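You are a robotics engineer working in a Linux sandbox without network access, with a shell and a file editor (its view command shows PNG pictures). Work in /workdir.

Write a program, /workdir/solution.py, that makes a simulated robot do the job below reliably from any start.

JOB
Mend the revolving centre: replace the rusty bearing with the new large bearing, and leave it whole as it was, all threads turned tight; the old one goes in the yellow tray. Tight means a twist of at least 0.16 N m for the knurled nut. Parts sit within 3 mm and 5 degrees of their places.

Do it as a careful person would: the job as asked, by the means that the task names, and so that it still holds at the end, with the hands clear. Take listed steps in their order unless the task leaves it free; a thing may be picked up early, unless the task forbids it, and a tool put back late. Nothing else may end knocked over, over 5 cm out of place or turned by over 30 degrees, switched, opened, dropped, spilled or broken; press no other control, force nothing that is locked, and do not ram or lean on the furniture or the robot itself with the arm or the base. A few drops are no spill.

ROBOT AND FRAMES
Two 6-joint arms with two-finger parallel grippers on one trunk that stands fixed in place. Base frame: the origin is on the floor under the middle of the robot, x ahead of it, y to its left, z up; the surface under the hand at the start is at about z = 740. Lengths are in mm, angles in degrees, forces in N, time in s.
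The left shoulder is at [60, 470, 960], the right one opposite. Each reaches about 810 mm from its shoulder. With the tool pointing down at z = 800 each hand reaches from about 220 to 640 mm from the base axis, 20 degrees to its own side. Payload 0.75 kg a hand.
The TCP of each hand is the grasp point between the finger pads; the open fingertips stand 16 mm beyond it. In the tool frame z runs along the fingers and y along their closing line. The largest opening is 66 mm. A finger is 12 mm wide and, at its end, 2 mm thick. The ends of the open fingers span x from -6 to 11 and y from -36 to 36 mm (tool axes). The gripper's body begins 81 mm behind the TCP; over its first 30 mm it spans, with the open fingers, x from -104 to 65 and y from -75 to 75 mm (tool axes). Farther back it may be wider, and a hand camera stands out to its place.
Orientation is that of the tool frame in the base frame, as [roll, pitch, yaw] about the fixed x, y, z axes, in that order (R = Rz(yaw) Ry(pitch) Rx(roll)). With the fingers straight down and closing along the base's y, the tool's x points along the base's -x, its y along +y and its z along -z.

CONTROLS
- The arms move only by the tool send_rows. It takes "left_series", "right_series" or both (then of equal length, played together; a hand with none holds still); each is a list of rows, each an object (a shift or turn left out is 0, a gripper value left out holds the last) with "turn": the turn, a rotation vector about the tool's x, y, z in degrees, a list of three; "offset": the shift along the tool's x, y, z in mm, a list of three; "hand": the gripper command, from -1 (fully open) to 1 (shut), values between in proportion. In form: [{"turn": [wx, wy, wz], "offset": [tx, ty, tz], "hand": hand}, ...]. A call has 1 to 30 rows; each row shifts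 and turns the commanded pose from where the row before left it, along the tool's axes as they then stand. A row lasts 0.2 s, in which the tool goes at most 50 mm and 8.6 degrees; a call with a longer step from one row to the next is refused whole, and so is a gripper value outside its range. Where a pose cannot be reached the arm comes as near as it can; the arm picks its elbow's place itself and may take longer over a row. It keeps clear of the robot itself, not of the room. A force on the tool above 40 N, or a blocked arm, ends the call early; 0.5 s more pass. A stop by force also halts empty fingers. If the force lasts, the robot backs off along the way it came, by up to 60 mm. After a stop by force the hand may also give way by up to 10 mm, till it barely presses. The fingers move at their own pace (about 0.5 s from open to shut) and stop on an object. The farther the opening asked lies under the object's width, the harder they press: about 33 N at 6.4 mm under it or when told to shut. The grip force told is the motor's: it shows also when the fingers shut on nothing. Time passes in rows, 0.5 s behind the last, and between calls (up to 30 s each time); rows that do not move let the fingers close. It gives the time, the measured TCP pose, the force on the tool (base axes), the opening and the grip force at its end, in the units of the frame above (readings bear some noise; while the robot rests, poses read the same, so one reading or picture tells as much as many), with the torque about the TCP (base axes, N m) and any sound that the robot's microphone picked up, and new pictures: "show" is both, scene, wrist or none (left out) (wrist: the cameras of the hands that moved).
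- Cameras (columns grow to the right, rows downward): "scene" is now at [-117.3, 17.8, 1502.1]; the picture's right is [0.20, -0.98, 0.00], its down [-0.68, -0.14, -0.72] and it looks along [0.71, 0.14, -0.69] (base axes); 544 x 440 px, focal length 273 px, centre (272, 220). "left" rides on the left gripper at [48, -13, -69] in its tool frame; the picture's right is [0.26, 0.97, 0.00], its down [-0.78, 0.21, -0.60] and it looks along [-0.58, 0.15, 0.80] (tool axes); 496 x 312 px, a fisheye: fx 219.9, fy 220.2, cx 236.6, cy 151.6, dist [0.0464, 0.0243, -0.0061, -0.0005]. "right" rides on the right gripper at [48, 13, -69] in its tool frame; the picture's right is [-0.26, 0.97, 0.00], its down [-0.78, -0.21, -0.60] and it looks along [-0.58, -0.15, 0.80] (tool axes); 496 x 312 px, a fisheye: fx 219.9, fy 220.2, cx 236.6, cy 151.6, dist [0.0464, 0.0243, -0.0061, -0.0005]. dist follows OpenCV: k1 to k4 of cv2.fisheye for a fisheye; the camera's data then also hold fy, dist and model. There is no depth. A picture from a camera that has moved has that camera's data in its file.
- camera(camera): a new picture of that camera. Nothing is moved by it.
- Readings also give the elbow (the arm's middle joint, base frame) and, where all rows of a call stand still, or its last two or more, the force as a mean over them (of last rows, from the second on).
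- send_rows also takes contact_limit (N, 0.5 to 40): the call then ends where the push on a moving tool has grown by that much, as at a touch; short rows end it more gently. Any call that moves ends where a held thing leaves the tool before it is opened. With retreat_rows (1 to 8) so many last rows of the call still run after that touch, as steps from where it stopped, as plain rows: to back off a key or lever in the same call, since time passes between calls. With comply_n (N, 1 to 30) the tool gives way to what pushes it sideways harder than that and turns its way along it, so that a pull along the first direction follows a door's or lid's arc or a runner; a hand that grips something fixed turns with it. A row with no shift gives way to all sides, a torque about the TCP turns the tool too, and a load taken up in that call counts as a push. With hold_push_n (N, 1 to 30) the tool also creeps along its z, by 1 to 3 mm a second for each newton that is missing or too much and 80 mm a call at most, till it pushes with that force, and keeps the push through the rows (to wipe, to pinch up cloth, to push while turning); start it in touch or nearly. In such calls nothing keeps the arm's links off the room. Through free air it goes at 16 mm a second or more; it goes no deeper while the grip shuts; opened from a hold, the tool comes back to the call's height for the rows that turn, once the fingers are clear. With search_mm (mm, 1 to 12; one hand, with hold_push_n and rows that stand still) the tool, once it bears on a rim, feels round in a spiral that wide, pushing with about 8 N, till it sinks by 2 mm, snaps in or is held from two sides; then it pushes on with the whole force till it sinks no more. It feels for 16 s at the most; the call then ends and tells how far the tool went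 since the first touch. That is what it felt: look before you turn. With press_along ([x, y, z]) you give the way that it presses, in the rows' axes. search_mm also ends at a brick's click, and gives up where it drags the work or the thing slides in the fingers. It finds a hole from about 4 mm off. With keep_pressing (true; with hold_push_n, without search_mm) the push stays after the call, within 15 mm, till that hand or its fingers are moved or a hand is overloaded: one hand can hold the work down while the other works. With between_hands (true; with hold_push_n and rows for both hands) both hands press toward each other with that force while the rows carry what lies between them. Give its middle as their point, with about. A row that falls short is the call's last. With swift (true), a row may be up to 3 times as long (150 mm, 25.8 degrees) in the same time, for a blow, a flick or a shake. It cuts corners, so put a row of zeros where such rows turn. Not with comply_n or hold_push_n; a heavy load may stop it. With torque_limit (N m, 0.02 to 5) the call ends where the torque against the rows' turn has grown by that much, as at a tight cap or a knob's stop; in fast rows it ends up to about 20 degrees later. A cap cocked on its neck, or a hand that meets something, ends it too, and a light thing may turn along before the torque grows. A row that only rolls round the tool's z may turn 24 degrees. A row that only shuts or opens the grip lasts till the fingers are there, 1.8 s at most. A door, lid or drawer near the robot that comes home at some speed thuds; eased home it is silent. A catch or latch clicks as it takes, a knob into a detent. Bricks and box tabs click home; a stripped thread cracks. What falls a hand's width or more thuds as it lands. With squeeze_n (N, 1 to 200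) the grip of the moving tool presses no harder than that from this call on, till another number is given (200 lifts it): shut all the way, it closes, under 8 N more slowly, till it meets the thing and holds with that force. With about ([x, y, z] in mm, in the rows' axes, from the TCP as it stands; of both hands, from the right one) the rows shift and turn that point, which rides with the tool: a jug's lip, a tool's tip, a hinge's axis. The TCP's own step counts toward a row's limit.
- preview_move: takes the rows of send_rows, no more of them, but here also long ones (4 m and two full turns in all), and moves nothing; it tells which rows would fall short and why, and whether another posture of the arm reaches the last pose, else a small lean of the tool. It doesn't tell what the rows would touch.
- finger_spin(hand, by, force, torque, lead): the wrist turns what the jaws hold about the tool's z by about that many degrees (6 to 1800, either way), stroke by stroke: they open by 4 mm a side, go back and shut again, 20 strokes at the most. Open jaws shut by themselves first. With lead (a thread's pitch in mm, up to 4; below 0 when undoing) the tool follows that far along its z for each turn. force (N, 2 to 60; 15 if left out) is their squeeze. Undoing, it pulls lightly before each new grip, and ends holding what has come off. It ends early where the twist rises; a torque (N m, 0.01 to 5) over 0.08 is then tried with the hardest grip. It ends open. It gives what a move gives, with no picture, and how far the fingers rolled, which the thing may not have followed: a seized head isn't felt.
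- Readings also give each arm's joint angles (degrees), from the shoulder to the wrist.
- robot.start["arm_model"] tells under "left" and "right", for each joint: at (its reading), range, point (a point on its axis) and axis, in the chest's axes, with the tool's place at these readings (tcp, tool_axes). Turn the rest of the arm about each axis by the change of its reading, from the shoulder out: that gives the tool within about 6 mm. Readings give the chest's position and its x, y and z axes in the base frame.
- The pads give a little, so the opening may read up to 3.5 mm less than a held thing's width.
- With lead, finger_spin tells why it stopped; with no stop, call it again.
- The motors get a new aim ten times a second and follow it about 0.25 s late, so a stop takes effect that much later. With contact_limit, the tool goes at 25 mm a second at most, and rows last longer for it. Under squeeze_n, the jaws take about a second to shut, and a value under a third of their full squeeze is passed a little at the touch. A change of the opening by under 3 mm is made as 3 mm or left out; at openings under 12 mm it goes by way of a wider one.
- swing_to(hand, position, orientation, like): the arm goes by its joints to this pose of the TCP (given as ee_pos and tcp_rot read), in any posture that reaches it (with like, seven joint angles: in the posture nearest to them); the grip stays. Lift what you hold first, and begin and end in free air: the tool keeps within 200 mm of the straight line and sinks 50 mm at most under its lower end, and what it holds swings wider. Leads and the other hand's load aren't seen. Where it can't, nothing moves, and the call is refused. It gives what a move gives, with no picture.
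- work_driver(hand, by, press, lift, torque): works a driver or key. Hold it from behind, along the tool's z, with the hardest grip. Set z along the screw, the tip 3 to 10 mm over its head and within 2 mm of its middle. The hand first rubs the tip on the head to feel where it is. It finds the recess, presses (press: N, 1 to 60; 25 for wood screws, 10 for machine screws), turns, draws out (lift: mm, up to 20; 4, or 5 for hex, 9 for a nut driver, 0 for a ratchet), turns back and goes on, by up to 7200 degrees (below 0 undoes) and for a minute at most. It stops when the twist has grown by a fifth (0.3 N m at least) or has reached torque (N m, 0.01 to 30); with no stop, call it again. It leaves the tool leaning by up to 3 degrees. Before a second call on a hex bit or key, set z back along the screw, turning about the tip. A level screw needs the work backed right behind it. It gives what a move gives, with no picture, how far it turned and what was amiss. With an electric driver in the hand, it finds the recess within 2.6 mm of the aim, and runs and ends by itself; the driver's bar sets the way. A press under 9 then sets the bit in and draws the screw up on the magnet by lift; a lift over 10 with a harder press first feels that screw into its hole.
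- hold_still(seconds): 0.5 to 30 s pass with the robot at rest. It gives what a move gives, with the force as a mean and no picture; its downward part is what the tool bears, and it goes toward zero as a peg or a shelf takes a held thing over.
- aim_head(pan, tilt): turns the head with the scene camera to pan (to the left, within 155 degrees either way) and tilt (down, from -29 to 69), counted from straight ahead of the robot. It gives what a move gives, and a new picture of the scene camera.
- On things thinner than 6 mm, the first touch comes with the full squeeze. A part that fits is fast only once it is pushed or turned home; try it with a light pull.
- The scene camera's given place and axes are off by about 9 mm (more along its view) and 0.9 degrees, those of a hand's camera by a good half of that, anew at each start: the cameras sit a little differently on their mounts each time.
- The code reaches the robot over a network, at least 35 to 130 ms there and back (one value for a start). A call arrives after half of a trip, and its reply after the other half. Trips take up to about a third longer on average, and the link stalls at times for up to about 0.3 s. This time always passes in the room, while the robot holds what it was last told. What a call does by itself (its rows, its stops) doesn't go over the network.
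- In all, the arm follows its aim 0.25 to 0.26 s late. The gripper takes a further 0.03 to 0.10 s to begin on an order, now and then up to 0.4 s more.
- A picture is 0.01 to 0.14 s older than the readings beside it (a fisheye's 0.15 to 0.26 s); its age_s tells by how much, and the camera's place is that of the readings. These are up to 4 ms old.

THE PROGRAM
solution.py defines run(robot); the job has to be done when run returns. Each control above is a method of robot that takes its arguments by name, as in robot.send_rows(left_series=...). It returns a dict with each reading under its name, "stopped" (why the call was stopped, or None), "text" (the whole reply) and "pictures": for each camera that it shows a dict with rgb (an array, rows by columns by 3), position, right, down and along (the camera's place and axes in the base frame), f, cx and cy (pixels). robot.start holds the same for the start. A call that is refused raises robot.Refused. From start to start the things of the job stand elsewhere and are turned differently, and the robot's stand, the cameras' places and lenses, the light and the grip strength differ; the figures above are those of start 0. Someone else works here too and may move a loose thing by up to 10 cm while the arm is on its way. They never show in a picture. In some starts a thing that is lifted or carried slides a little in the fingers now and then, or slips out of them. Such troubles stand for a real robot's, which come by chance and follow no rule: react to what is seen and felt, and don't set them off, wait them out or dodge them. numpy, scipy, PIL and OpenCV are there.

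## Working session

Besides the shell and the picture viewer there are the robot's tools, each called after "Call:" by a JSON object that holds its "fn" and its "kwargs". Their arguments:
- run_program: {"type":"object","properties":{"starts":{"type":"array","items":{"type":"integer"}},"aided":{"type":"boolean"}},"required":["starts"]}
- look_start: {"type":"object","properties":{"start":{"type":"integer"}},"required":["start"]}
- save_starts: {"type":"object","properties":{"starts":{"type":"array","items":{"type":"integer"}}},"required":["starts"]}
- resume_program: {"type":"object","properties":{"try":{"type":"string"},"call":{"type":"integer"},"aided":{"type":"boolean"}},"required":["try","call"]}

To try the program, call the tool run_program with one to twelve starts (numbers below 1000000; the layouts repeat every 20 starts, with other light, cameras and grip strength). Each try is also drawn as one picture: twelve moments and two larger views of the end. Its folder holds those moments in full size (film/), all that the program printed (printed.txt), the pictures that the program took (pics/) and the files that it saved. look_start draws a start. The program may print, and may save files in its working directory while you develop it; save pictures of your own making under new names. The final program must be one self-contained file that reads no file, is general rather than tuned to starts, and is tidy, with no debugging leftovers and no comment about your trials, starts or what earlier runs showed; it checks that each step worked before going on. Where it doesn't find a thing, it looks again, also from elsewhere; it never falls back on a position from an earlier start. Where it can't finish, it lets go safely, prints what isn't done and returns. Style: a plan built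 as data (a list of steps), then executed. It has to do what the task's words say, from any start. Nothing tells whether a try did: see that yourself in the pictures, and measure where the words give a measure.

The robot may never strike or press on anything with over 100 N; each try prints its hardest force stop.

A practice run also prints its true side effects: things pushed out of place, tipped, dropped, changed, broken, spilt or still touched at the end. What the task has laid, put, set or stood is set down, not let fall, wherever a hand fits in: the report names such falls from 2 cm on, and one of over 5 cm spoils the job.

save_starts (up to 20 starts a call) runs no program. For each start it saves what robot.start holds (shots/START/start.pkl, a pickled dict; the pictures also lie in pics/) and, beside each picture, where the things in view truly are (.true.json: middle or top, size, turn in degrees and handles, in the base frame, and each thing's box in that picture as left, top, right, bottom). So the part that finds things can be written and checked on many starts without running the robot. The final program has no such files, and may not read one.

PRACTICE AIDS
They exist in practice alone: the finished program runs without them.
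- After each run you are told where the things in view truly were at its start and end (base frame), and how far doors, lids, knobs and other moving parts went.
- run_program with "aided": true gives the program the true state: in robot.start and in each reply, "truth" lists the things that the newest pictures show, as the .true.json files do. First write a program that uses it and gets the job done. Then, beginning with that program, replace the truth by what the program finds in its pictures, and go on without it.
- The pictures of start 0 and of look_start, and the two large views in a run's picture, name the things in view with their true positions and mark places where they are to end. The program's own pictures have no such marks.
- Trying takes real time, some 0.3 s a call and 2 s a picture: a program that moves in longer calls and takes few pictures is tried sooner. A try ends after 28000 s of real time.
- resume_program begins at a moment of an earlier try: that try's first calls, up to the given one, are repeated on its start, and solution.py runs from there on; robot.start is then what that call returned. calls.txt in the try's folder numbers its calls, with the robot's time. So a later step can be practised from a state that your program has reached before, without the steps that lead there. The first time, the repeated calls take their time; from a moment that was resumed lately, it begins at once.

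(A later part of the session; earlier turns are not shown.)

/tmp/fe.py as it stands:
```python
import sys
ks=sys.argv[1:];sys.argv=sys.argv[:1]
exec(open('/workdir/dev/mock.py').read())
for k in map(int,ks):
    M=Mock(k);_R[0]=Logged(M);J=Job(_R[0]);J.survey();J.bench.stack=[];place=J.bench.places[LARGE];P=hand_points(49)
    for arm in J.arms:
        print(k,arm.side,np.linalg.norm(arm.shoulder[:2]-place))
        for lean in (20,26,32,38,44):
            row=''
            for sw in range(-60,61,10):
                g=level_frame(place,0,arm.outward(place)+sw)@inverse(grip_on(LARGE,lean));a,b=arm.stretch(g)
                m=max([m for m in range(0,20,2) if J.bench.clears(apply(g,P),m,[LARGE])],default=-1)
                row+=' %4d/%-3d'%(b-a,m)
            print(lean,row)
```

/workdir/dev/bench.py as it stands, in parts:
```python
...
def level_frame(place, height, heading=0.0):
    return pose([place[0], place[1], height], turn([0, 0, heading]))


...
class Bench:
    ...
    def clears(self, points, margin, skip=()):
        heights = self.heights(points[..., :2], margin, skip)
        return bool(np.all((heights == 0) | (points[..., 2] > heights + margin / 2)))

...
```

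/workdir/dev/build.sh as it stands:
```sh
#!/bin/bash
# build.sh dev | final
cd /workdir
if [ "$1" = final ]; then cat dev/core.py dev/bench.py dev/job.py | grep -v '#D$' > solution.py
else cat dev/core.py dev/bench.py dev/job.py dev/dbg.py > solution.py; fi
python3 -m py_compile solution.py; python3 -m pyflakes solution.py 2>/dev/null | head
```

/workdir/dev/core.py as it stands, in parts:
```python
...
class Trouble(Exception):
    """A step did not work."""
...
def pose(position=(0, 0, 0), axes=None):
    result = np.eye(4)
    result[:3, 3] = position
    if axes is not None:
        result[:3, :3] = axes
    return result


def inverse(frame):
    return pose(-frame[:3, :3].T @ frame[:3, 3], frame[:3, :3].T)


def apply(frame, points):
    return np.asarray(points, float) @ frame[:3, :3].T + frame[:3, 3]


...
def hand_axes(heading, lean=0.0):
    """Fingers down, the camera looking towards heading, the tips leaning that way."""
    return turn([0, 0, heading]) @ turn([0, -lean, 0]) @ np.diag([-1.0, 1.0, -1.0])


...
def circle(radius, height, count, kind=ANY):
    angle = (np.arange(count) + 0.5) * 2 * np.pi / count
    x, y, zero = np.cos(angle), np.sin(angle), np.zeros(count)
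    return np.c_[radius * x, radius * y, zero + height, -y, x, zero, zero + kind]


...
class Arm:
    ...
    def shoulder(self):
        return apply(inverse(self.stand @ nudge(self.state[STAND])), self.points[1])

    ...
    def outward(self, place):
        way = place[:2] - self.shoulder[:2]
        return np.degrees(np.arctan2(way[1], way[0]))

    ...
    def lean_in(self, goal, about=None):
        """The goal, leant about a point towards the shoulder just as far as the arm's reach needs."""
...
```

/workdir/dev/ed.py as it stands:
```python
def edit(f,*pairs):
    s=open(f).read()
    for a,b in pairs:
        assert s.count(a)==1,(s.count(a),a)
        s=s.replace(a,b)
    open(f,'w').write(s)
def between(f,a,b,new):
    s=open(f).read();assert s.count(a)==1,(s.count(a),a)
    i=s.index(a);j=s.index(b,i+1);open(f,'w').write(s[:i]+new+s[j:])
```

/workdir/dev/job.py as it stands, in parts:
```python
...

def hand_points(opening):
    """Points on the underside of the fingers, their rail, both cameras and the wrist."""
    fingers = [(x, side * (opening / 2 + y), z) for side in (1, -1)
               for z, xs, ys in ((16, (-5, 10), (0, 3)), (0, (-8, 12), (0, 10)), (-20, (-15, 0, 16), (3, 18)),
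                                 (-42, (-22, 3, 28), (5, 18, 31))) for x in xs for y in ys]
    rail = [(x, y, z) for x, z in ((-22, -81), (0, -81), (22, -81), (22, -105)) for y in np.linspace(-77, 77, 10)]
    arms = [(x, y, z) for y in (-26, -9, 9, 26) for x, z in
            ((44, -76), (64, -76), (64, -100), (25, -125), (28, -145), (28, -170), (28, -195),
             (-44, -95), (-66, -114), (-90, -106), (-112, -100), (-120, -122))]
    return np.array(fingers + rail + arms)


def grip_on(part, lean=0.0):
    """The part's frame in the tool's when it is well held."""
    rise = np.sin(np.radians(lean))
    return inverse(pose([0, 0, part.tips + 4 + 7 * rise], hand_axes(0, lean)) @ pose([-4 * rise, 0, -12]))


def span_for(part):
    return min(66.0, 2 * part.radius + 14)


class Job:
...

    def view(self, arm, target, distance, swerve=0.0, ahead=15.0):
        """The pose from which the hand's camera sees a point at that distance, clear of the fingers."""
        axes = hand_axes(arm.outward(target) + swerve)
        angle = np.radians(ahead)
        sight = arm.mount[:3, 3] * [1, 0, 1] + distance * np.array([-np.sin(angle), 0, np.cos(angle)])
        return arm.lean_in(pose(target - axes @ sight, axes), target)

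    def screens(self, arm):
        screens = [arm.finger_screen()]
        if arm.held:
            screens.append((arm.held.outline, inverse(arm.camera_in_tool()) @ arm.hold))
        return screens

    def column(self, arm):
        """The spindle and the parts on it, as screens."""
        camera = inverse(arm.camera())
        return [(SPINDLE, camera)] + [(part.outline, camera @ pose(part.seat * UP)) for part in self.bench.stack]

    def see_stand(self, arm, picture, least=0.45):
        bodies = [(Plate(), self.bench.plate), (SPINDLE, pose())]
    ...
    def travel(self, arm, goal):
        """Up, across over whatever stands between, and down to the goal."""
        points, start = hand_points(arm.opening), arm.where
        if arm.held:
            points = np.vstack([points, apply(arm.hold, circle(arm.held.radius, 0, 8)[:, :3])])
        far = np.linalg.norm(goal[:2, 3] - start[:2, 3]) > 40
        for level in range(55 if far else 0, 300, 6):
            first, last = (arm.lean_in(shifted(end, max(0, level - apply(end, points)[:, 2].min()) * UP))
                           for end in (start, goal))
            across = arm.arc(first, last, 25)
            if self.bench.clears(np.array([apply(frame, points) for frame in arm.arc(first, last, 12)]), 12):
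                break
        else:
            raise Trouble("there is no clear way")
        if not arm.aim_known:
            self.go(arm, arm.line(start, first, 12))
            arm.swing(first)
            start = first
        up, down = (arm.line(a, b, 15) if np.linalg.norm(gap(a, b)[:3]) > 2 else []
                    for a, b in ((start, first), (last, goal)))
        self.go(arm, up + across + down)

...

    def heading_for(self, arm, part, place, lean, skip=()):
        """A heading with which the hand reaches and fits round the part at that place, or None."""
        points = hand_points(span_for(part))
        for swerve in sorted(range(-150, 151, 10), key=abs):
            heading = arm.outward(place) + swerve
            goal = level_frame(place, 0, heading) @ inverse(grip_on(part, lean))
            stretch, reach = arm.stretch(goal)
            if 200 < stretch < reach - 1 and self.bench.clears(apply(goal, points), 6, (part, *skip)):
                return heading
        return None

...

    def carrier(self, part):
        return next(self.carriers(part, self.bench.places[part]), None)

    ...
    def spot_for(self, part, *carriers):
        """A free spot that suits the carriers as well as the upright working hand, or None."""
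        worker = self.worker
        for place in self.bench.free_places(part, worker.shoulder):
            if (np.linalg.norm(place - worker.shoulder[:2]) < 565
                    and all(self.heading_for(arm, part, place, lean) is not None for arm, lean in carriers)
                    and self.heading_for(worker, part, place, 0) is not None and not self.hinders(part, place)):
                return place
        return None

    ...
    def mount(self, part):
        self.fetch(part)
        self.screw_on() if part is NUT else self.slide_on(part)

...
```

```bash
cd /workdir; python3 - <<'E'
import sys;sys.path.insert(0,'dev')
from ed import *
between('dev/job.py','def hand_points(opening):','def grip_on','''def hand_points(arm, opening):
    """Points on the underside of the fingers, their rail, both cameras and the wrist."""
    fingers = [(x, side * (opening / 2 + y), z) for side in (1, -1)
               for z, xs, ys in ((16, (-5, 10), (0, 3)), (0, (-8, 12), (0, 10)), (-20, (-15, 0, 16), (3, 18)),
                                 (-45, (-22, 3, 28), (5, 17, 28))) for x in xs for y in ys]
    rail = [(x, y, z) for x, z in ((-20, -81), (0, -81), (20, -81), (20, -105)) for y in np.linspace(-76, 76, 12)]
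    camera = [(x, arm.mount[1, 3] + y, z) for y in (-12, 0, 12)
              for x, z in ((35, -95), (46, -78), (64, -80), (62, -100))]
    wrist = [(x, y, z) for y in (-21, -7, 7, 21) for x, z in
             ((26, -145), (26, -170), (26, -195), (-44, -95), (-66, -114), (-90, -106), (-112, -100), (-120, -122))]
    return np.array(fingers + rail + camera + wrist)


''')
edit('dev/job.py',("hand_points(arm.opening)","hand_points(arm, arm.opening)"),("hand_points(span_for(part))","hand_points(arm, span_for(part))"))
E
sed -i 's/;P=hand_points(49)//; s/^        print(k,arm.side/        P=hand_points(arm,49);print(k,arm.side/' /tmp/fe.py; dev/build.sh dev; python3 /tmp/fe.py 22 25 | grep -A5 left
```

```text
22 left 669.2485487470257
20   -44/12   -33/4    -24/6    -16/6    -10/6     -6/0     -5/2     -6/4    -10/8    -16/18   -23/18   -33/12   -44/2  
26   -37/12   -24/4    -11/-1    -1/6      5/2     10/-1    12/-1    10/-1     6/4     -1/14   -11/12   -23/2    -37/2  
32   -33/12   -16/6     -1/-1    11/0     20/2     26/-1    28/-1    26/-1    20/-1    11/12    -1/4    -16/-1   -33/0  
38   -30/12   -10/4      6/-1    21/-1    32/0     39/-1    42/-1    39/-1    32/4     21/4      6/-1   -10/-1   -30/4  
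44   -30/12    -7/2     12/-1    29/-1    42/-1    49/-1    52/-1    49/-1    42/2     29/-1    12/-1    -7/-1   -29/-1 
--
25 left 659.5483606226309
20   -34/-1   -23/0    -14/2     -6/4      0/-1     2/-1     3/4      2/8      0/16    -6/12   -14/0    -23/-1   -34/0  
26   -28/-1   -14/-1    -1/2      8/-1    15/-1    20/-1    21/-1    20/0     15/10     8/2     -2/-1   -14/-1   -28/-1 
32   -23/-1    -6/-1     8/-1    20/-1    30/-1    36/-1    38/-1    36/4     30/0     20/-1     8/-1    -6/-1   -23/-1 
38   -21/-1    -1/-1    16/-1    31/-1    42/-1    49/-1    51/-1    49/0     42/-1    31/-1    16/-1    -1/-1   -21/-1 
44   -20/-1     1/-1    21/-1    38/-1    51/-1    59/-1    62/-1    59/-1    51/-1    38/-1    21/-1     1/-1   -20/-1 
```

```bash
cd /workdir; python3 - <<'E'
import sys;sys.path.insert(0,'dev')
from ed import *
between('dev/job.py','    def heading_for(self','    def carrier(self','''    def heading_for(self, arm, part, place, lean, skip=(), least=6):
        """A heading with which the hand reaches and fits round the part at that place, or None."""
        points, grip, goals = hand_points(arm, span_for(part)), inverse(grip_on(part, lean)), {}
        for swerve in sorted(range(-150, 151, 5), key=abs):
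            goal = level_frame(place, 0, arm.outward(place) + swerve) @ grip
            stretch, reach = arm.stretch(goal)
            if stretch > reach - least / 3:
                break
            goals[swerve] = apply(goal, points)
        for margin in range(15, least - 1, -3):
            for swerve, points in goals.items():
                if self.bench.clears(points, margin, (part, *skip)):
                    return arm.outward(place) + swerve
        return None

    def carriers(self, part, place, skip=()):
        """The arms and leans that serve for the part at that place, the handiest first."""
        ways = [(self.worker, 0, 6)] + [(arm, lean, least) for least, most in ((12, 33), (6, 45))
                                        for arm in self.arms for lean in range(0, most + 1, 3)]
        return ((arm, lean) for arm, lean, least in ways
                if self.heading_for(arm, part, place, lean, skip, least) is not None)

''')
between('dev/job.py','    def view(self','    def screens(self','''    def view(self, arm, target, distance, swerve=0.0, ahead=15.0):
        """A free pose from which the hand's camera sees a point from about that far, clear of the fingers."""
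        way = np.array([-np.sin(np.radians(ahead)), 0, np.cos(np.radians(ahead))])
        for farther in range(0, 200, 15):
            for aside in (0, 30, -30):
                axes = hand_axes(arm.outward(target) + swerve + aside)
                sight = arm.mount[:3, 3] * [1, 0, 1] + (distance + farther) * way
                goal = arm.lean_in(pose(target - axes @ sight, axes), target)
                if self.bench.clears(apply(goal, self.points(arm)), 18):
                    return goal
        raise Trouble("there is no room for a look")

    def points(self, arm):
        points = hand_points(arm, arm.opening)
        if arm.held:
            return np.vstack([points, apply(arm.hold, circle(arm.held.radius, 0, 8)[:, :3])])
        return points

''')
edit('dev/job.py',("""        points, start = hand_points(arm, arm.opening), arm.where
        if arm.held:
            points = np.vstack([points, apply(arm.hold, circle(arm.held.radius, 0, 8)[:, :3])])
""","        points, start = self.points(arm), arm.where\n"),
("np.linalg.norm(place - worker.shoulder[:2]) < 565","260 < np.linalg.norm(place - worker.shoulder[:2]) < 565"))
E
dev/build.sh dev; python3 dev/mock.py 20 21 22 23 24 25 26 27 28 29 2>&1 | cut -c1-330; grep POSTURE /tmp/mock/log.txt
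```

```text
20 t1029 cpu7 elbow23 knu>l[-104   72] fla>l[-56 120] con>l[-152    8] sma>l[-152  120] bra>l[-104  168] rus>l[-168 -104] pick rus r lean0 rus>r[ -78 -252] pick lar l lean27 lar>l[-216   72]
21 t943 cpu6 elbow24 knu>l[-110   64] fla>l[-62 112] con>l[-158  128] sma>l[-142    0] bra>l[  2 128] rus>l[ -92 -120] pick lar l lean9 lar>l[-206   48]
22 t957 cpu6 elbow24 knu>l[-106   68] fla>l[-58 116] con>l[-154  132] sma>l[-10 164] bra>l[-90 180] rus>l[-138  -63] pick lar l lean30 lar>l[ 54 132]
23 t944 cpu6 elbow24 knu>l[-98  78] fla>l[-50 126] con>l[-146   14] sma>l[-146  126] bra>l[-98 174] rus>l[-151 -155] pick lar l lean3 lar>l[ 30 126]
24 t929 cpu6 elbow24 knu>l[-108   88] fla>l[-44 120] con>l[-140  -24] sma>l[-92 168] bra>l[-156  136] rus>l[ -53 -187]
25 t984 cpu7 elbow24 knu>l[-108   82] fla>l[-60 130] con>l[-156   18] sma>l[-140  146] bra>l[  4 130] rus>l[-204   82] pick rus l lean12 rus>l[-148 -194] pick lar l lean21 lar>l[-204   82]
26 t994 cpu7 elbow24 knu>l[-94  88] fla>l[-158   72] con>l[-30 136] sma>l[-126  152] bra>l[-174    8] rus>l[-142  -72] pick rus r lean0 rus>r[  15 -182]
27 t979 cpu7 elbow24 knu>l[-98 104] fla>l[-162   72] con>l[-18 136] sma>l[-146  152] bra>l[-162    8] rus>l[-114  -72] pick rus r lean0 rus>r[-107 -270]
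28 t973 cpu7 elbow24 knu>l[-108   74] fla>l[-60 122] con>l[-140   -6] sma>l[-140  138] bra>l[  4 138] rus>l[-156 -102] pick rus r lean0 rus>r[ -20 -332]
29 t937 cpu7 elbow23 knu>r[ -98 -104] fla>r[ -34 -136] con>r[  46 -136] sma>r[-146  -56] bra>r[ -98 -168] rus>r[ -88 -315]
```

```bash
cd /workdir; ls; ls dev; wc -l dev/*.py solution.py; cat dev/build.sh
```

```text
__pycache__
dev
pics
runs
shots
solution.py
start0
an1.py
an2.py
an3.py
an4.py
an5.py
bench.py
build.sh
cal_finger.py
cal_parts.py
cal_stand.py
cam.py
core.py
core_v1.py
dbg.py
ed.py
exp1.py
exp2.py
exp3.py
exp4.py
exp5.py
exp6.py
exp7.py
exp_base.py
fit.py
job.py
kin.py
mock.py
mont.py
plot.py
resume.txt
standfit.pkl
    21 dev/an1.py
    27 dev/an2.py
    28 dev/an3.py
     7 dev/an4.py
    14 dev/an5.py
   215 dev/bench.py
    62 dev/cal_finger.py
    34 dev/cal_parts.py
    92 dev/cal_stand.py
    36 dev/cam.py
   710 dev/core.py
   656 dev/core_v1.py
    81 dev/dbg.py
     9 dev/ed.py
    40 dev/exp1.py
    58 dev/exp2.py
    77 dev/exp3.py
    87 dev/exp4.py
    24 dev/exp5.py
   117 dev/exp6.py
    37 dev/exp7.py
   109 dev/exp_base.py
    37 dev/fit.py
   569 dev/job.py
    29 dev/kin.py
    48 dev/mock.py
    20 dev/mont.py
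    17 dev/plot.py
  1575 solution.py
  4836 total
#!/bin/bash
# build.sh dev | final
cd /workdir
if [ "$1" = final ]; then cat dev/core.py dev/bench.py dev/job.py | grep -v '#D$' > solution.py
else cat dev/core.py dev/bench.py dev/job.py dev/dbg.py > solution.py; fi
python3 -m py_compile solution.py; python3 -m pyflakes solution.py 2>/dev/null | head
```

```bash
cd /workdir; cat dev/core.py
```

```text
import cv2
import numpy as np
from scipy.spatial import ConvexHull
from scipy.spatial.transform import Rotation

UP = np.array([0.0, 0.0, 1.0])


class Trouble(Exception):
    """A step did not work."""


# ---------------------------------------------------------------- geometry

def turn(vector):
    """Rotation matrix of a rotation vector in degrees."""
    return cv2.Rodrigues(np.radians(np.asarray(vector, float)))[0]


def turn_of(matrix):
    return Rotation.from_matrix(matrix).as_rotvec(degrees=True)


def pose(position=(0, 0, 0), axes=None):
    result = np.eye(4)
    result[:3, 3] = position
    if axes is not None:
        result[:3, :3] = axes
    return result


def inverse(frame):
    return pose(-frame[:3, :3].T @ frame[:3, 3], frame[:3, :3].T)


def apply(frame, points):
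    return np.asarray(points, float) @ frame[:3, :3].T + frame[:3, 3]


def nudge(step):
    """Frame of a six-vector: shift in mm, then turn in degrees."""
    return pose(step[:3], turn(step[3:6]))


def step_of(frame):
    return np.r_[frame[:3, 3], turn_of(frame[:3, :3])]


def gap(goal, now):
    """Shift and turn from one pose to another, in the axes they are given in."""
    return np.r_[goal[:3, 3] - now[:3, 3], turn_of(goal[:3, :3] @ now[:3, :3].T)]


def shifted(frame, by):
    return pose(frame[:3, 3] + by, frame[:3, :3])


def slope(function, at, size=1e-3):
    base = function(at)
    return base, np.array([(function(at + size * e) - base) / size for e in np.eye(len(at))]).T


def hand_axes(heading, lean=0.0):
    """Fingers down, the camera looking towards heading, the tips leaning that way."""
    return turn([0, 0, heading]) @ turn([0, -lean, 0]) @ np.diag([-1.0, 1.0, -1.0])


def eased(move, pace):
    """Shares of a move, one a row, that begin and end slowly."""
    count = int(np.ceil(1.3 * max(np.linalg.norm(move[:3]) / pace, np.linalg.norm(move[3:]) / 6.5, 0.1)))
    shares = (np.arange(count) + 1) / count
    return shares - 0.6 * np.sin(2 * np.pi * shares) / (2 * np.pi)


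def elevation(vector):
    return np.degrees(np.arctan2(vector[2], np.hypot(vector[0], vector[1])))


# ---------------------------------------------------------------- pictures

class Picture:
    def __init__(self, data):
        self.rgb = data["rgb"]
        self.smooth = cv2.GaussianBlur(self.rgb.astype(np.float32), (0, 0), 0.7)
        self.focal = np.array([data["f"], data.get("fy", data["f"])])
        self.centre = np.array([data["cx"], data["cy"]])
        self.dist = data.get("dist")
        self.size = np.array(self.rgb.shape[1::-1])
        axes = np.c_[data["right"], data["down"], data["along"]]
        self.frame = pose(data["position"], Rotation.from_matrix(axes).as_matrix())

    def _stretch(self, angle):
        k, s = self.dist, angle * angle
        return 1 + s * (k[0] + s * (k[1] + s * (k[2] + s * k[3])))

    def project(self, points):
        """Pixels of points given in the camera's frame."""
        if self.dist is None:
            return points[..., :2] / np.maximum(points[..., 2:], 1) * self.focal + self.centre
        off = np.hypot(points[..., 0], points[..., 1]) + 1e-9
        angle = np.minimum(np.arctan2(off, points[..., 2]), 1.6)
        scale = angle * self._stretch(angle) / off
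        return points[..., :2] * scale[..., None] * self.focal + self.centre

    def rays(self, pixels):
        flat = (np.asarray(pixels, float) - self.centre) / self.focal
        off = np.hypot(flat[..., 0], flat[..., 1]) + 1e-9
        angle = np.arctan(off) if self.dist is None else off
        for _ in range(0 if self.dist is None else 10):
            angle = off / self._stretch(angle)
        return np.concatenate([flat * (np.sin(angle) / off)[..., None], np.cos(angle)[..., None]], -1)

    def inside(self, pixels, margin=4):
        framed = np.all((pixels > margin) & (pixels < self.size - 1 - margin), -1)
        if self.dist is None:
            return framed
        return framed & (np.linalg.norm(pixels - self.centre, axis=-1) < 245)

    def sample(self, pixels, image=None):
        x, y = pixels[..., 0].astype(np.float32), pixels[..., 1].astype(np.float32)
        return cv2.remap(self.smooth if image is None else image, x, y, cv2.INTER_LINEAR,
                         borderMode=cv2.BORDER_REPLICATE)


# ---------------------------------------------------------------- edge models

ANY, BLUE, DARK = 0, 1, 2


def segment(start, end, count, kind=ANY):
    """Edge samples as rows of point, direction and kind."""
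    start, end = np.array(start, float), np.array(end, float)
    share = ((np.arange(count) + 0.5) / count)[:, None]
    along = np.tile((end - start) / np.linalg.norm(end - start), (count, 1))
    return np.c_[start + share * (end - start), along, np.full(count, kind)]


def circle(radius, height, count, kind=ANY):
    angle = (np.arange(count) + 0.5) * 2 * np.pi / count
    x, y, zero = np.cos(angle), np.sin(angle), np.zeros(count)
    return np.c_[radius * x, radius * y, zero + height, -y, x, zero, zero + kind]


def limbs(low, high, eye, count):
    """The two outlines of a cylinder or cone between two (radius, height) points."""
    taper = (high[0] - low[0]) / (high[1] - low[1])
    cosine = (low[0] + taper * (eye[2] - low[1])) / (np.hypot(eye[0], eye[1]) + 1e-9)
    if abs(cosine) > 0.95:
        return np.zeros((0, 7))
    edges = []
    for side in (1, -1):
        angle = np.arctan2(eye[1], eye[0]) + side * np.arccos(cosine)
        out = np.array([np.cos(angle), np.sin(angle)])
        edges.append(segment(np.r_[low[0] * out, low[1]], np.r_[high[0] * out, high[1]], count))
    return np.vstack(edges)


class Turned:
    """A body of revolution: its outer profile as (radius, height) from the foot up, and its bore."""

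    def __init__(self, profile, bore=0.0, rings=(), outlined=True):
        self.profile = np.array(profile, float)
        self.bore = bore
        self.rings = rings
        self.outlined = outlined
        self.radius = self.profile[:, 0].max()
        self.height = self.profile[-1, 1]

    def edges(self, eye):
        found = [np.zeros((0, 7))]
        for radius, height in self.rings:
            found.append(circle(radius, height, int(12 + 2.2 * radius)))
        for low, high in zip(self.profile[:-1], self.profile[1:]):
            if self.outlined and high[1] - low[1] > 3:
                found.append(limbs(low, high, eye, int((high[1] - low[1]) / 2.5)))
        return np.vstack(found)

    def hides(self, points, eye, grow):
        levels = self.profile[:, 1] + 1e-6 * np.arange(len(self.profile))
        heights = np.linspace(levels[0] - grow, levels[-1] + grow, int(levels[-1] - levels[0]) + 3)
        radii = np.interp(heights, levels, self.profile[:, 0]) + grow
        ray = eye - points
        rise = np.where(np.abs(ray[:, 2]) < 1e-3, 1e-3, ray[:, 2])
        share = (heights - points[:, 2:]) / rise[:, None]
        off = np.hypot(points[:, :1] + share * ray[:, :1], points[:, 1:2] + share * ray[:, 1:2])
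        hit = ((off < radii) & (off > self.bore - grow) & (share > 0) & (share < 1)).any(1)
        share = -(points[:, :2] * ray[:, :2]).sum(1) / ((ray[:, :2] ** 2).sum(1) + 1e-9)
        near = points + np.clip(share, 0, 1)[:, None] * ray
        wall = np.interp(near[:, 2], heights, radii, left=-1, right=-1)
        return hit | ((np.hypot(near[:, 0], near[:, 1]) < wall) & (share > 0) & (share < 1))


class Plate:
    """The stand's blue plate with its four bolts and its label."""
    HALF = (40.2, 60.2)
    TOP = 11.1

    def edges(self, eye):
        found = []
        for out in np.array([[1, 0], [0, 1], [-1, 0], [0, -1]]):
            side = np.array([-out[1], out[0]])
            half, length = np.abs(out) @ self.HALF, np.abs(side) @ self.HALF - 4
            facing = eye[:2] @ out > half
            height = 1.2 if facing else 8.8
            edge = segment(np.r_[out * half - side * length, height],
                           np.r_[out * half + side * length, height], int(0.7 * length), BLUE)
            if out[0] == -1:
                edge = edge[np.abs(np.abs(edge[:, 1]) - 40.5) > 4.5]
                if facing:
                    edge[np.abs(edge[:, 1]) < 40, 2] = 8.3
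            found.append(edge)
        angle = np.radians(60 * np.arange(7))
        for bolt in np.array([[1, 1], [1, -1], [-1, 1], [-1, -1]]) * [26.2, 46.5]:
            corners = bolt + 5.78 * np.c_[np.cos(angle), np.sin(angle)]
            for a, b in zip(corners[:-1], corners[1:]):
                middle = (a + b) / 2
                height = self.TOP if (eye[:2] - middle) @ (middle - bolt) > 0 else 14.4
                found.append(segment(np.r_[b, height], np.r_[a, height], 3, BLUE))
        return np.vstack(found)

    def hides(self, points, eye, grow):
        return np.zeros(len(points), bool)


class Fingers:
    """Both fingers at one opening, in the tool's frame."""
    TIP = 16.0
    BLADE = ConvexHull([(-1.2, 0, 16), (8.6, 0, 16), (8.6, 2.2, 16), (-1.2, 2.2, 16), (-29, 7.5, -60),
                        (20, 5.6, -40), (20, 27, -40), (-29, 27, -60), (15, 8, -64)]).equations
    KNUCKLE = ConvexHull([(x, y, z) for y in (6, 36) for x, z in
                          ((20, -39), (26.5, -45), (28, -51), (25, -58), (25, -81), (-20, -81))]).equations

    def __init__(self, opening):
        self.half = opening / 2

    def edges(self, eye):
        found = []
        for side in (1, -1):
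            for start, end, count in (((7.5, 0, 16), (0, 0, 16), 10),
                                      ((-1.85, 0.23, 14), (-19.2, 5, -34), 36),
                                      ((13.73, 13.5, -10), (8.95, 3.1, 14), 24)):
                ends = (np.array([start, end]) + [0, self.half, 0]) * [1, side, 1]
                found.append(segment(*ends[::side], count, DARK))
        return np.vstack(found)

    def hides(self, points, eye, grow):
        hit = np.zeros(len(points), bool)
        for side in (1, -1):
            start = points * [1, side, 1] - [0, self.half, 0]
            ray = eye * [1, side, 1] - [0, self.half, 0] - start
            for faces in (self.BLADE, self.KNUCKLE):
                outside = start @ faces[:, :3].T + faces[:, 3] - grow
                closing = ray @ faces[:, :3].T
                share = -outside / np.where(np.abs(closing) < 1e-9, 1e-9, closing)
                enter = np.maximum(np.where(closing < 0, share, 0).max(1), 0)
                hit |= enter < np.minimum(np.where(closing >= 0, share, 1).min(1), 1)
        return hit


# ---------------------------------------------------------------- fitting models to a picture

class Fit:
    """Moves a group of bodies as one until their edges lie on those of a picture.

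    bodies are (shape, frame in the group); screens are (shape, frame in the camera) that hide them.
    """

    def __init__(self, picture, bodies, screens=()):
        self.picture, self.bodies, self.screens = picture, bodies, screens

    def visible(self, frame):
        eye = inverse(frame)[:3, 3]
        found = []
        for shape, place in self.bodies:
            edges = shape.edges(apply(inverse(place), eye))
            if isinstance(shape, Turned):
                edges = edges[~shape.hides(edges[:, :3], apply(inverse(place), eye), -0.35)]
            edges[:, :3], edges[:, 3:6] = apply(place, edges[:, :3]), edges[:, 3:6] @ place[:3, :3].T
            for other, spot in self.bodies:
                if other is not shape and len(edges):
                    back = inverse(spot)
                    grow = 1.2 if isinstance(shape, Plate) else -0.2
                    edges = edges[~other.hides(apply(back, edges[:, :3]), apply(back, eye), grow)]
            found.append(edges)
        edges = np.vstack(found)
        points = apply(frame, edges[:, :3])
        seen = self.picture.inside(self.picture.project(points))
        for shape, place in self.screens:
            back = inverse(place)
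            seen &= ~shape.hides(apply(back, points), back[:3, 3], 1.0)
        return edges[seen]

    def pixels(self, frame, edges):
        spots = self.picture.project(apply(frame, edges[:, :3]))
        along = self.picture.project(apply(frame, edges[:, :3] + 0.3 * edges[:, 3:6])) - spots
        along /= np.linalg.norm(along, axis=1)[:, None] + 1e-9
        return spots, along

    def contrast(self, spots, along, kinds, reach):
        """Edge strength across each sample, by half pixels."""
        across = along[:, ::-1] * [-1, 1]
        steps = np.arange(-reach - 1.5, reach + 1.6, 0.5)
        line = spots[:, None] + steps[None, :, None] * across[:, None]
        colour = sum(self.picture.sample(line + side * along[:, None]) for side in (-1, 0, 1)) / 3
        change = (colour[:, 4:] + colour[:, 3:-1] - colour[:, 1:-3] - colour[:, :-4]) / 3
        strength = np.select([kinds[:, None] == BLUE, kinds[:, None] == DARK],
                             [change[..., 0] - change[..., 2], change.mean(2)],
                             0.6 * np.linalg.norm(change, axis=2))
        return steps[2:-2], np.maximum(strength, 0), across

    def match(self, frame, edges, reach):
        spots, along = self.pixels(frame, edges)
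        steps, strength, across = self.contrast(spots, along, edges[:, 6], reach)
        middle = strength[:, 1:-1]
        peak = (middle >= strength[:, :-2]) & (middle > strength[:, 2:])
        merit = peak * np.sqrt(middle) * np.exp(-0.5 * (steps[1:-1] / (0.7 * reach)) ** 2)
        rows, best = np.arange(len(edges)), merit.argmax(1) + 1
        a, b, c = (strength[rows, best + k] for k in (-1, 0, 1))
        offset = steps[best] + 0.25 * np.clip((a - c) / np.minimum(a - 2 * b + c, -1e-6), -1, 1)
        weight = np.clip((b - 1.5) / 6, 0, 1) * (merit.max(1) > 0)
        return spots + offset[:, None] * across, across, weight

    def refine(self, prior, spread, step, reaches):
        """Step from the prior pose, its information, and the weight and share of matched samples."""
        stiffness = np.linalg.inv(spread)
        for reach in reaches:
            edges = self.visible(prior @ nudge(step))
            if len(edges) < 12:
                return step, np.zeros((6, 6)), 0.0, 0.0
            targets, across, weight = self.match(prior @ nudge(step), edges, reach)

            def miss(x):
                spots = self.picture.project(apply(prior @ nudge(x), edges[:, :3]))
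                return ((spots - targets) * across).sum(1)

            error, jacobian = slope(miss, step)
            for _ in range(4):
                trust = weight / (1 + (error / (0.25 * reach + 0.2)) ** 2) ** 2 / max(1, reach / 3) ** 2
                information = jacobian.T @ (jacobian * trust[:, None])
                change = np.linalg.solve(information + stiffness,
                                         jacobian.T @ (trust * error) + stiffness @ step)
                step, error = step - change, error - jacobian @ change
        close = np.exp(-0.5 * (error / 0.8) ** 2)
        return step, information, float((close * weight).sum()), float((close * np.sqrt(weight)).mean())
< truncated lines 345-393 >
...hare


def spread_of(*sigmas):
    return np.diag(np.square(np.array(sigmas, float)))


# ---------------------------------------------------------------- one arm

JOINTS = [0, 1, 3, 4, 5, 6]
STAND, ZERO, MOUNT, LOCAL = slice(0, 6), slice(6, 12), slice(12, 18), slice(18, 24)
STIFFNESS = np.array([7.0, 5.6, 3.7, 3.0, 3.0, 1.0])
BAND = np.array([0.35, 0.75, 0.55, 0.15, 0.25, 0.4])
SHAKE = np.array([0.35, 0.75, 0.6, 0.25, -0.45, 0.0])
LOCAL_SPREAD = spread_of(0.4, 0.4, 0.6, 0.12, 0.12, 0.15)


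class Arm:
    """Moves one arm to true poses in the stand's frame.

    A Kalman filter learns from pictures where the stand is, the joints' zero errors, the camera's
    mount and a small local rest. The joints' sag and friction are learnt from the readings.
    """

    def __init__(self, robot, side, stand):
        self.robot, self.side, self.stand = robot, side, stand
        start = robot.start
        model = start["arm_model"][side]
        chest = np.array(start["chest position"])
        self.home = np.array(model["at"])[JOINTS]
        self.limits = np.array(model["range"])[JOINTS]
        self.points = np.array(model["point"])[JOINTS] + chest
        self.axes = np.array(model["axis"])[JOINTS]
        self.axes /= np.linalg.norm(self.axes, axis=1)[:, None]
        self.tool = pose(model["tcp"] + chest, Rotation.from_matrix(np.array(model["tool_axes"]).T).as_matrix())
        self.read(start)
        self.mount = inverse(self.nominal(self.joints)) @ Picture(start["pictures"][side]).frame
        self.state = np.zeros(24)
        self.spread = spread_of(16, 16, 7, 0.7, 0.7, 4, 1, 0.7, 0.7, 3, 3, 3, 6, 4, 5, 0.4, 0.4, 0.4, *[1] * 6)
        self.spread[LOCAL, LOCAL] = LOCAL_SPREAD
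        self.sag = np.array([0.0, -1.05, -0.8, -0.05, 0.3, 0.0])
        self.held, self.hold = None, None
        self.calibrated, self.aim_known = False, False
        self.aim = self.joints.copy()
        self.command = self.nominal(self.aim)
        self.seen_from = self.joints.copy()
        self.roll_sign = np.sign(self.axes[5] @ self.tool[:3, 2])
        self.wrist = apply(inverse(self.tool), self.points[4])
        links = np.diff(self.points[[1, 2, 4]], axis=0)
        self.length = np.linalg.norm(links, axis=1).sum()
        self.lowest = elevation(links[0]) - (self.limits[1, 1] - 2 - self.home[1])

    # kinematics

    def nominal(self, joints, jacobian=False):
        frame, axes, points = np.eye(4), [], []
        for axis, point, angle in zip(self.axes, self.points, joints - self.home):
            axes.append(frame[:3, :3] @ axis)
            points.append(frame[:3, :3] @ point + frame[:3, 3])
            rotation = turn(axis * angle)
            frame = frame @ pose(point - rotation @ point, rotation)
        frame = frame @ self.tool
        if not jacobian:
            return frame
        axes = np.array(axes)
        return frame, np.vstack([np.radians(np.cross(axes, frame[:3, 3] - points).T), axes.T])

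    def actual(self, joints, state=None):
        state = self.state if state is None else state
        frame = self.nominal(joints + state[ZERO])
        return inverse(self.stand @ nudge(state[STAND])) @ frame @ nudge(state[LOCAL])

    def camera_in_tool(self, state=None):
        return nudge((self.state if state is None else state)[MOUNT]) @ self.mount

    def camera(self, state=None):
        return self.actual(self.joints, state) @ self.camera_in_tool(state)

    @property
    def where(self):
        return self.actual(self.joints)

    def solve_nominal(self, goal, joints):
        for _ in range(40):
            frame, jacobian = self.nominal(joints, True)
            error = gap(goal, frame)
            if np.abs(error).max() < 0.005:
                return joints
            change = np.linalg.solve(jacobian.T @ jacobian + 1e-5 * np.eye(6), jacobian.T @ error)
            joints = joints + change * min(1, 15 / np.abs(change).max())
        return None

    def solve(self, goal, joints=None):
        """Joint readings at which the tool is truly at goal, or None."""
        joints = self.joints if joints is None else joints
        frame = self.stand @ nudge(self.state[STAND]) @ goal @ inverse(nudge(self.state[LOCAL]))
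        joints = self.solve_nominal(frame, joints + self.state[ZERO])
        return None if joints is None else joints - self.state[ZERO]

    @property
    def shoulder(self):
        return apply(inverse(self.stand @ nudge(self.state[STAND])), self.points[1])

    @property
    def pivot(self):
        """The point of the tool that matters: the foot of what it holds, else the pads."""
        return self.hold[:3, 3] if self.held else np.array([0.0, 0.0, 10.0])

    def outward(self, place):
        way = place[:2] - self.shoulder[:2]
        return np.degrees(np.arctan2(way[1], way[0]))

    def stretch(self, goal):
        """The wrist's distance from the shoulder, and the most that elbow and shoulder allow."""
        way = apply(goal, self.wrist) - self.shoulder
        return np.linalg.norm(way), self.length * np.cos(np.radians(max(7, self.lowest - elevation(way))))

    def lean_in(self, goal, about=None):
        """The goal, leant about a point towards the shoulder just as far as the arm's reach needs."""
        about = apply(goal, self.pivot) if about is None else about
        for _ in range(4):
            stretch, reach = self.stretch(goal)
            if stretch < reach + 0.05:
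                break
            hand, arm = apply(goal, self.wrist) - about, self.shoulder - about
            near, far = np.linalg.norm(hand), np.linalg.norm(arm)
            wanted = np.arccos(np.clip((near ** 2 + far ** 2 - reach ** 2) / (2 * near * far), -1, 1))
            axis = np.cross(hand, arm)
            rotation = turn(axis / np.linalg.norm(axis) * np.degrees(np.arccos(hand @ arm / near / far) - wanted))
            goal = pose(about - rotation @ about, rotation) @ goal
        return goal

    def posture(self, goal):
        """Joint readings within their ranges for a goal that may lie far off."""
        goal = self.lean_in(goal)
        guess = np.array([self.outward(apply(goal, self.wrist)) * self.axes[0, 2], 30, 60, 0, 80, 0])
        rolled = self.actual(guess)[:3, :3].T @ goal[:3, 1]
        guess[5] = self.roll_sign * np.degrees(np.arctan2(-rolled[0], rolled[1]))
        joints = self.solve(goal, guess)
        if joints is None or np.any(joints < self.limits[:, 0]) or np.any(joints > self.limits[:, 1]):
            say('    POSTURE', guess, joints)  #D
            raise Trouble("a pose is out of reach")
        return joints

    # readings

    def read(self, reply):
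        side = self.side
        joints = np.array(reply[side + "_joint angles"])[JOINTS]
        axes = Rotation.from_euler("xyz", reply[side + "_tcp_rot"], degrees=True).as_matrix()
        frame, jacobian = self.nominal(joints, True)
        weight = np.array([8.0, 8, 8, 15, 15, 15])
        error, jacobian = gap(pose(reply[side + "_ee_pos"], axes), frame) * weight, jacobian * weight[:, None]
        self.joints = joints + np.linalg.solve(jacobian.T @ jacobian + 900 * np.eye(6), jacobian.T @ error)
        self.opening = reply[side + "_opening"]
        self.force = np.array(reply.get(side + "_mean force", reply[side + "_ft_force"]))
        self.moment = np.array(reply[side + "_moment"])
        self.reply = reply
        return reply

    def rows(self, series, **options):
        return self.read(self.robot.send_rows(**{self.side + "_series": series}, **options))

    def picture(self):
        self.rows([{}])
        return Picture(self.robot.camera(camera=self.side)["pictures"][self.side])

    # learning from pictures

    def drift(self):
        """Lets the local rest fade with the way gone since the last picture."""
        way = np.linalg.norm((self.joints - self.seen_from) * [1, 1, 1, 1, 1, 0.4])
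        self.seen_from = self.joints.copy()
        keep = np.exp(-way / 25 - 0.03)
        self.state[LOCAL] *= keep
        self.spread[LOCAL] *= keep
        self.spread[:, LOCAL] *= keep
        self.spread[LOCAL, LOCAL] += LOCAL_SPREAD * (1 - keep ** 2)

    def learn(self, predict, picture, bodies, screens, least):
        """Fits bodies whose pose in the camera follows from the state, and updates the state."""
        prior = predict(self.state)
        _, jacobian = slope(lambda state: step_of(inverse(prior) @ predict(state)), self.state)
        spread = jacobian @ self.spread @ jacobian.T + spread_of(0.1, 0.1, 0.1, 0.03, 0.03, 0.03)
        fit = Fit(picture, bodies, screens)
        found = fit.solve(prior, spread, 6 if np.trace(spread[:3, :3]) > 9 else 0)
        if found.share < least:
            found = fit.solve(prior, 4 * spread, 6)
            self.spread[LOCAL, LOCAL] *= 4 if found.share >= least else 1
        found.good = found.share >= least and found.weight > 20
        FITS.append((fit, found))  #D
        if not found.good:
            return found
        noise = np.linalg.inv(0.5 * found.information + 1e-4 * np.eye(6))
        measured = found.step + np.linalg.solve(found.information + 1e-4 * np.eye(6),
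                                                np.linalg.solve(spread, found.step))
        noise += spread_of(0.1, 0.1, 0.1, 0.03, 0.03, 0.03)
        state = self.state
        for _ in range(3):
            expected, jacobian = slope(lambda x: step_of(inverse(prior) @ predict(x)), state)
            gain = self.spread @ jacobian.T @ np.linalg.inv(jacobian @ self.spread @ jacobian.T + noise)
            state = self.state + gain @ (measured - expected - jacobian @ (self.state - state))
        self.state = state
        self.spread = self.spread - gain @ jacobian @ self.spread
        self.spread = (self.spread + self.spread.T) / 2
        return found

    def finger_screen(self):
        return Fingers(self.opening), inverse(self.camera_in_tool())

    # moving

    def lead(self, joints):
        """How far the aim lies from the joints when their friction is at ease."""
        if not self.held or not self.held.weight:
            return self.sag
        lever = np.degrees(self.nominal(joints, True)[1][2]) / 1000
        return self.sag + self.held.weight * lever / STIFFNESS

    def send(self, aims, **options):
        series, reach = [], 3 if options.get("swift") else 1
        for aim in aims:
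            move = step_of(inverse(self.command) @ self.nominal(aim))
            parts = int(max(np.linalg.norm(move[:3]) / 48, np.linalg.norm(move[3:]) / 8.4) / reach) + 1
            origin = self.command
            for part in range(1, parts + 1):
                frame = origin @ nudge(move * part / parts)
                row = step_of(inverse(self.command) @ frame)
                series.append({"offset": row[:3].tolist(), "turn": row[3:].tolist()})
                self.command = frame
            self.aim = aim
        for first in range(0, len(series), 30):
            if self.rows(series[first:first + 30], **options)["stopped"]:
                self.forget_aim()
                return False
        return True

    def forget_aim(self):
        """After a stop the commanded pose is the measured one."""
        self.aim = self.joints + self.lead(self.joints)
        self.command = self.nominal(self.aim)
        self.aim_known = False
        say('    STOP', self.reply["stopped"], self.force.round(0))  #D

    def joints_at(self, poses):
        path = [self.joints]
        for goal in poses:
            path.append(self.solve(self.lean_in(goal), path[-1]))
            if path[-1] is None:
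                raise Trouble("a pose is out of reach")
        return np.array(path[1:])

    def line(self, start, goal, pace):
        """Poses along a straight line."""
        move = gap(goal, start)
        return [pose(start[:3, 3] + share * move[:3], turn(share * move[3:]) @ start[:3, :3])
                for share in eased(move, pace)]

    def arc(self, start, goal, pace):
        """Poses along the way on which all joints turn evenly."""
        first, last = self.posture(start), self.posture(goal)
        move = np.r_[gap(goal, start)[:3], np.abs(last - first).max(), 0, 0]
        return [self.actual(first + share * (last - first)) for share in eased(move, pace)]

    def follow(self, poses, shake=0.0, **options):
        """Goes through the poses, one a row, leading each joint by its sag and sliding friction."""
        path = self.joints_at(poses)
        heading = np.tanh(np.diff(np.vstack([self.joints, path]), axis=0) / 0.05)
        wave = np.cos(np.pi / 2 * np.arange(len(path)))[:, None]
        extra = shake * wave * SHAKE + (0.4 if shake else 0.7) * heading * BAND
        aims = [joints + self.lead(joints) + more for joints, more in zip(path, extra)]
        return self.send(aims + [aims[-1], path[-1] + self.lead(path[-1])], **options)

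    def move(self, goal, pace=25.0, **options):
        return self.follow(self.line(self.where, goal, pace), **options)

    def settle(self, goal, within=1.0, upright=1.5, tries=4):
        """Comes to rest at goal by a dying wiggle that frees the joints from their friction."""
        for attempt in range(tries):
            joints = self.joints_at([goal])[0]
            aim = joints + self.lead(joints)
            self.send([aim + 2.2 * SHAKE * (1 - row / 12) * np.cos(np.pi / 2 * row) for row in range(13)])
            self.sag = self.sag + np.clip(joints - self.joints, -0.7, 0.7) * (0.5 if attempt else 0.7)
            left = apply(goal, self.pivot) - apply(self.where, self.pivot)
            if np.hypot(*left[:2]) < within and abs(left[2]) < upright:
                break
        say('    settle', left, attempt + 1)  #D
        return left

    def ease(self):
        """Takes the push or pull off the tool."""
        self.send([self.joints + self.lead(self.joints)])

    def swing(self, goal):
        """Goes by the joints, after which the commanded pose is known exactly."""
        aim = self.posture(goal)
        aim = aim + self.lead(aim)
        frame = self.nominal(aim)
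        self.read(self.robot.swing_to(
            hand=self.side, position=frame[:3, 3].tolist(), like=np.insert(aim, 2, 0).tolist(),
            orientation=Rotation.from_matrix(frame[:3, :3]).as_euler("xyz", degrees=True).tolist()))
        self.aim, self.command, self.aim_known = aim, frame, True

    def roll(self, angle, pace=24.0, **options):
        """Turns the last joint alone, clockwise as seen from behind the tool."""
        count = int(np.ceil(abs(angle) / pace))
        reply = self.rows([{"turn": [0, 0, angle / count]}] * count, **options)
        self.aim = self.aim + [0, 0, 0, 0, 0, angle * self.roll_sign]
        self.command = self.nominal(self.aim)
        if reply["stopped"]:
            self.forget_aim()
        return reply

    def open_to(self, width):
        self.rows([{"hand": float(np.clip(1 - width / 33.3, -1, 1))}])

    def shut(self, **options):
        self.rows([{"hand": 1.0}], **options)
```

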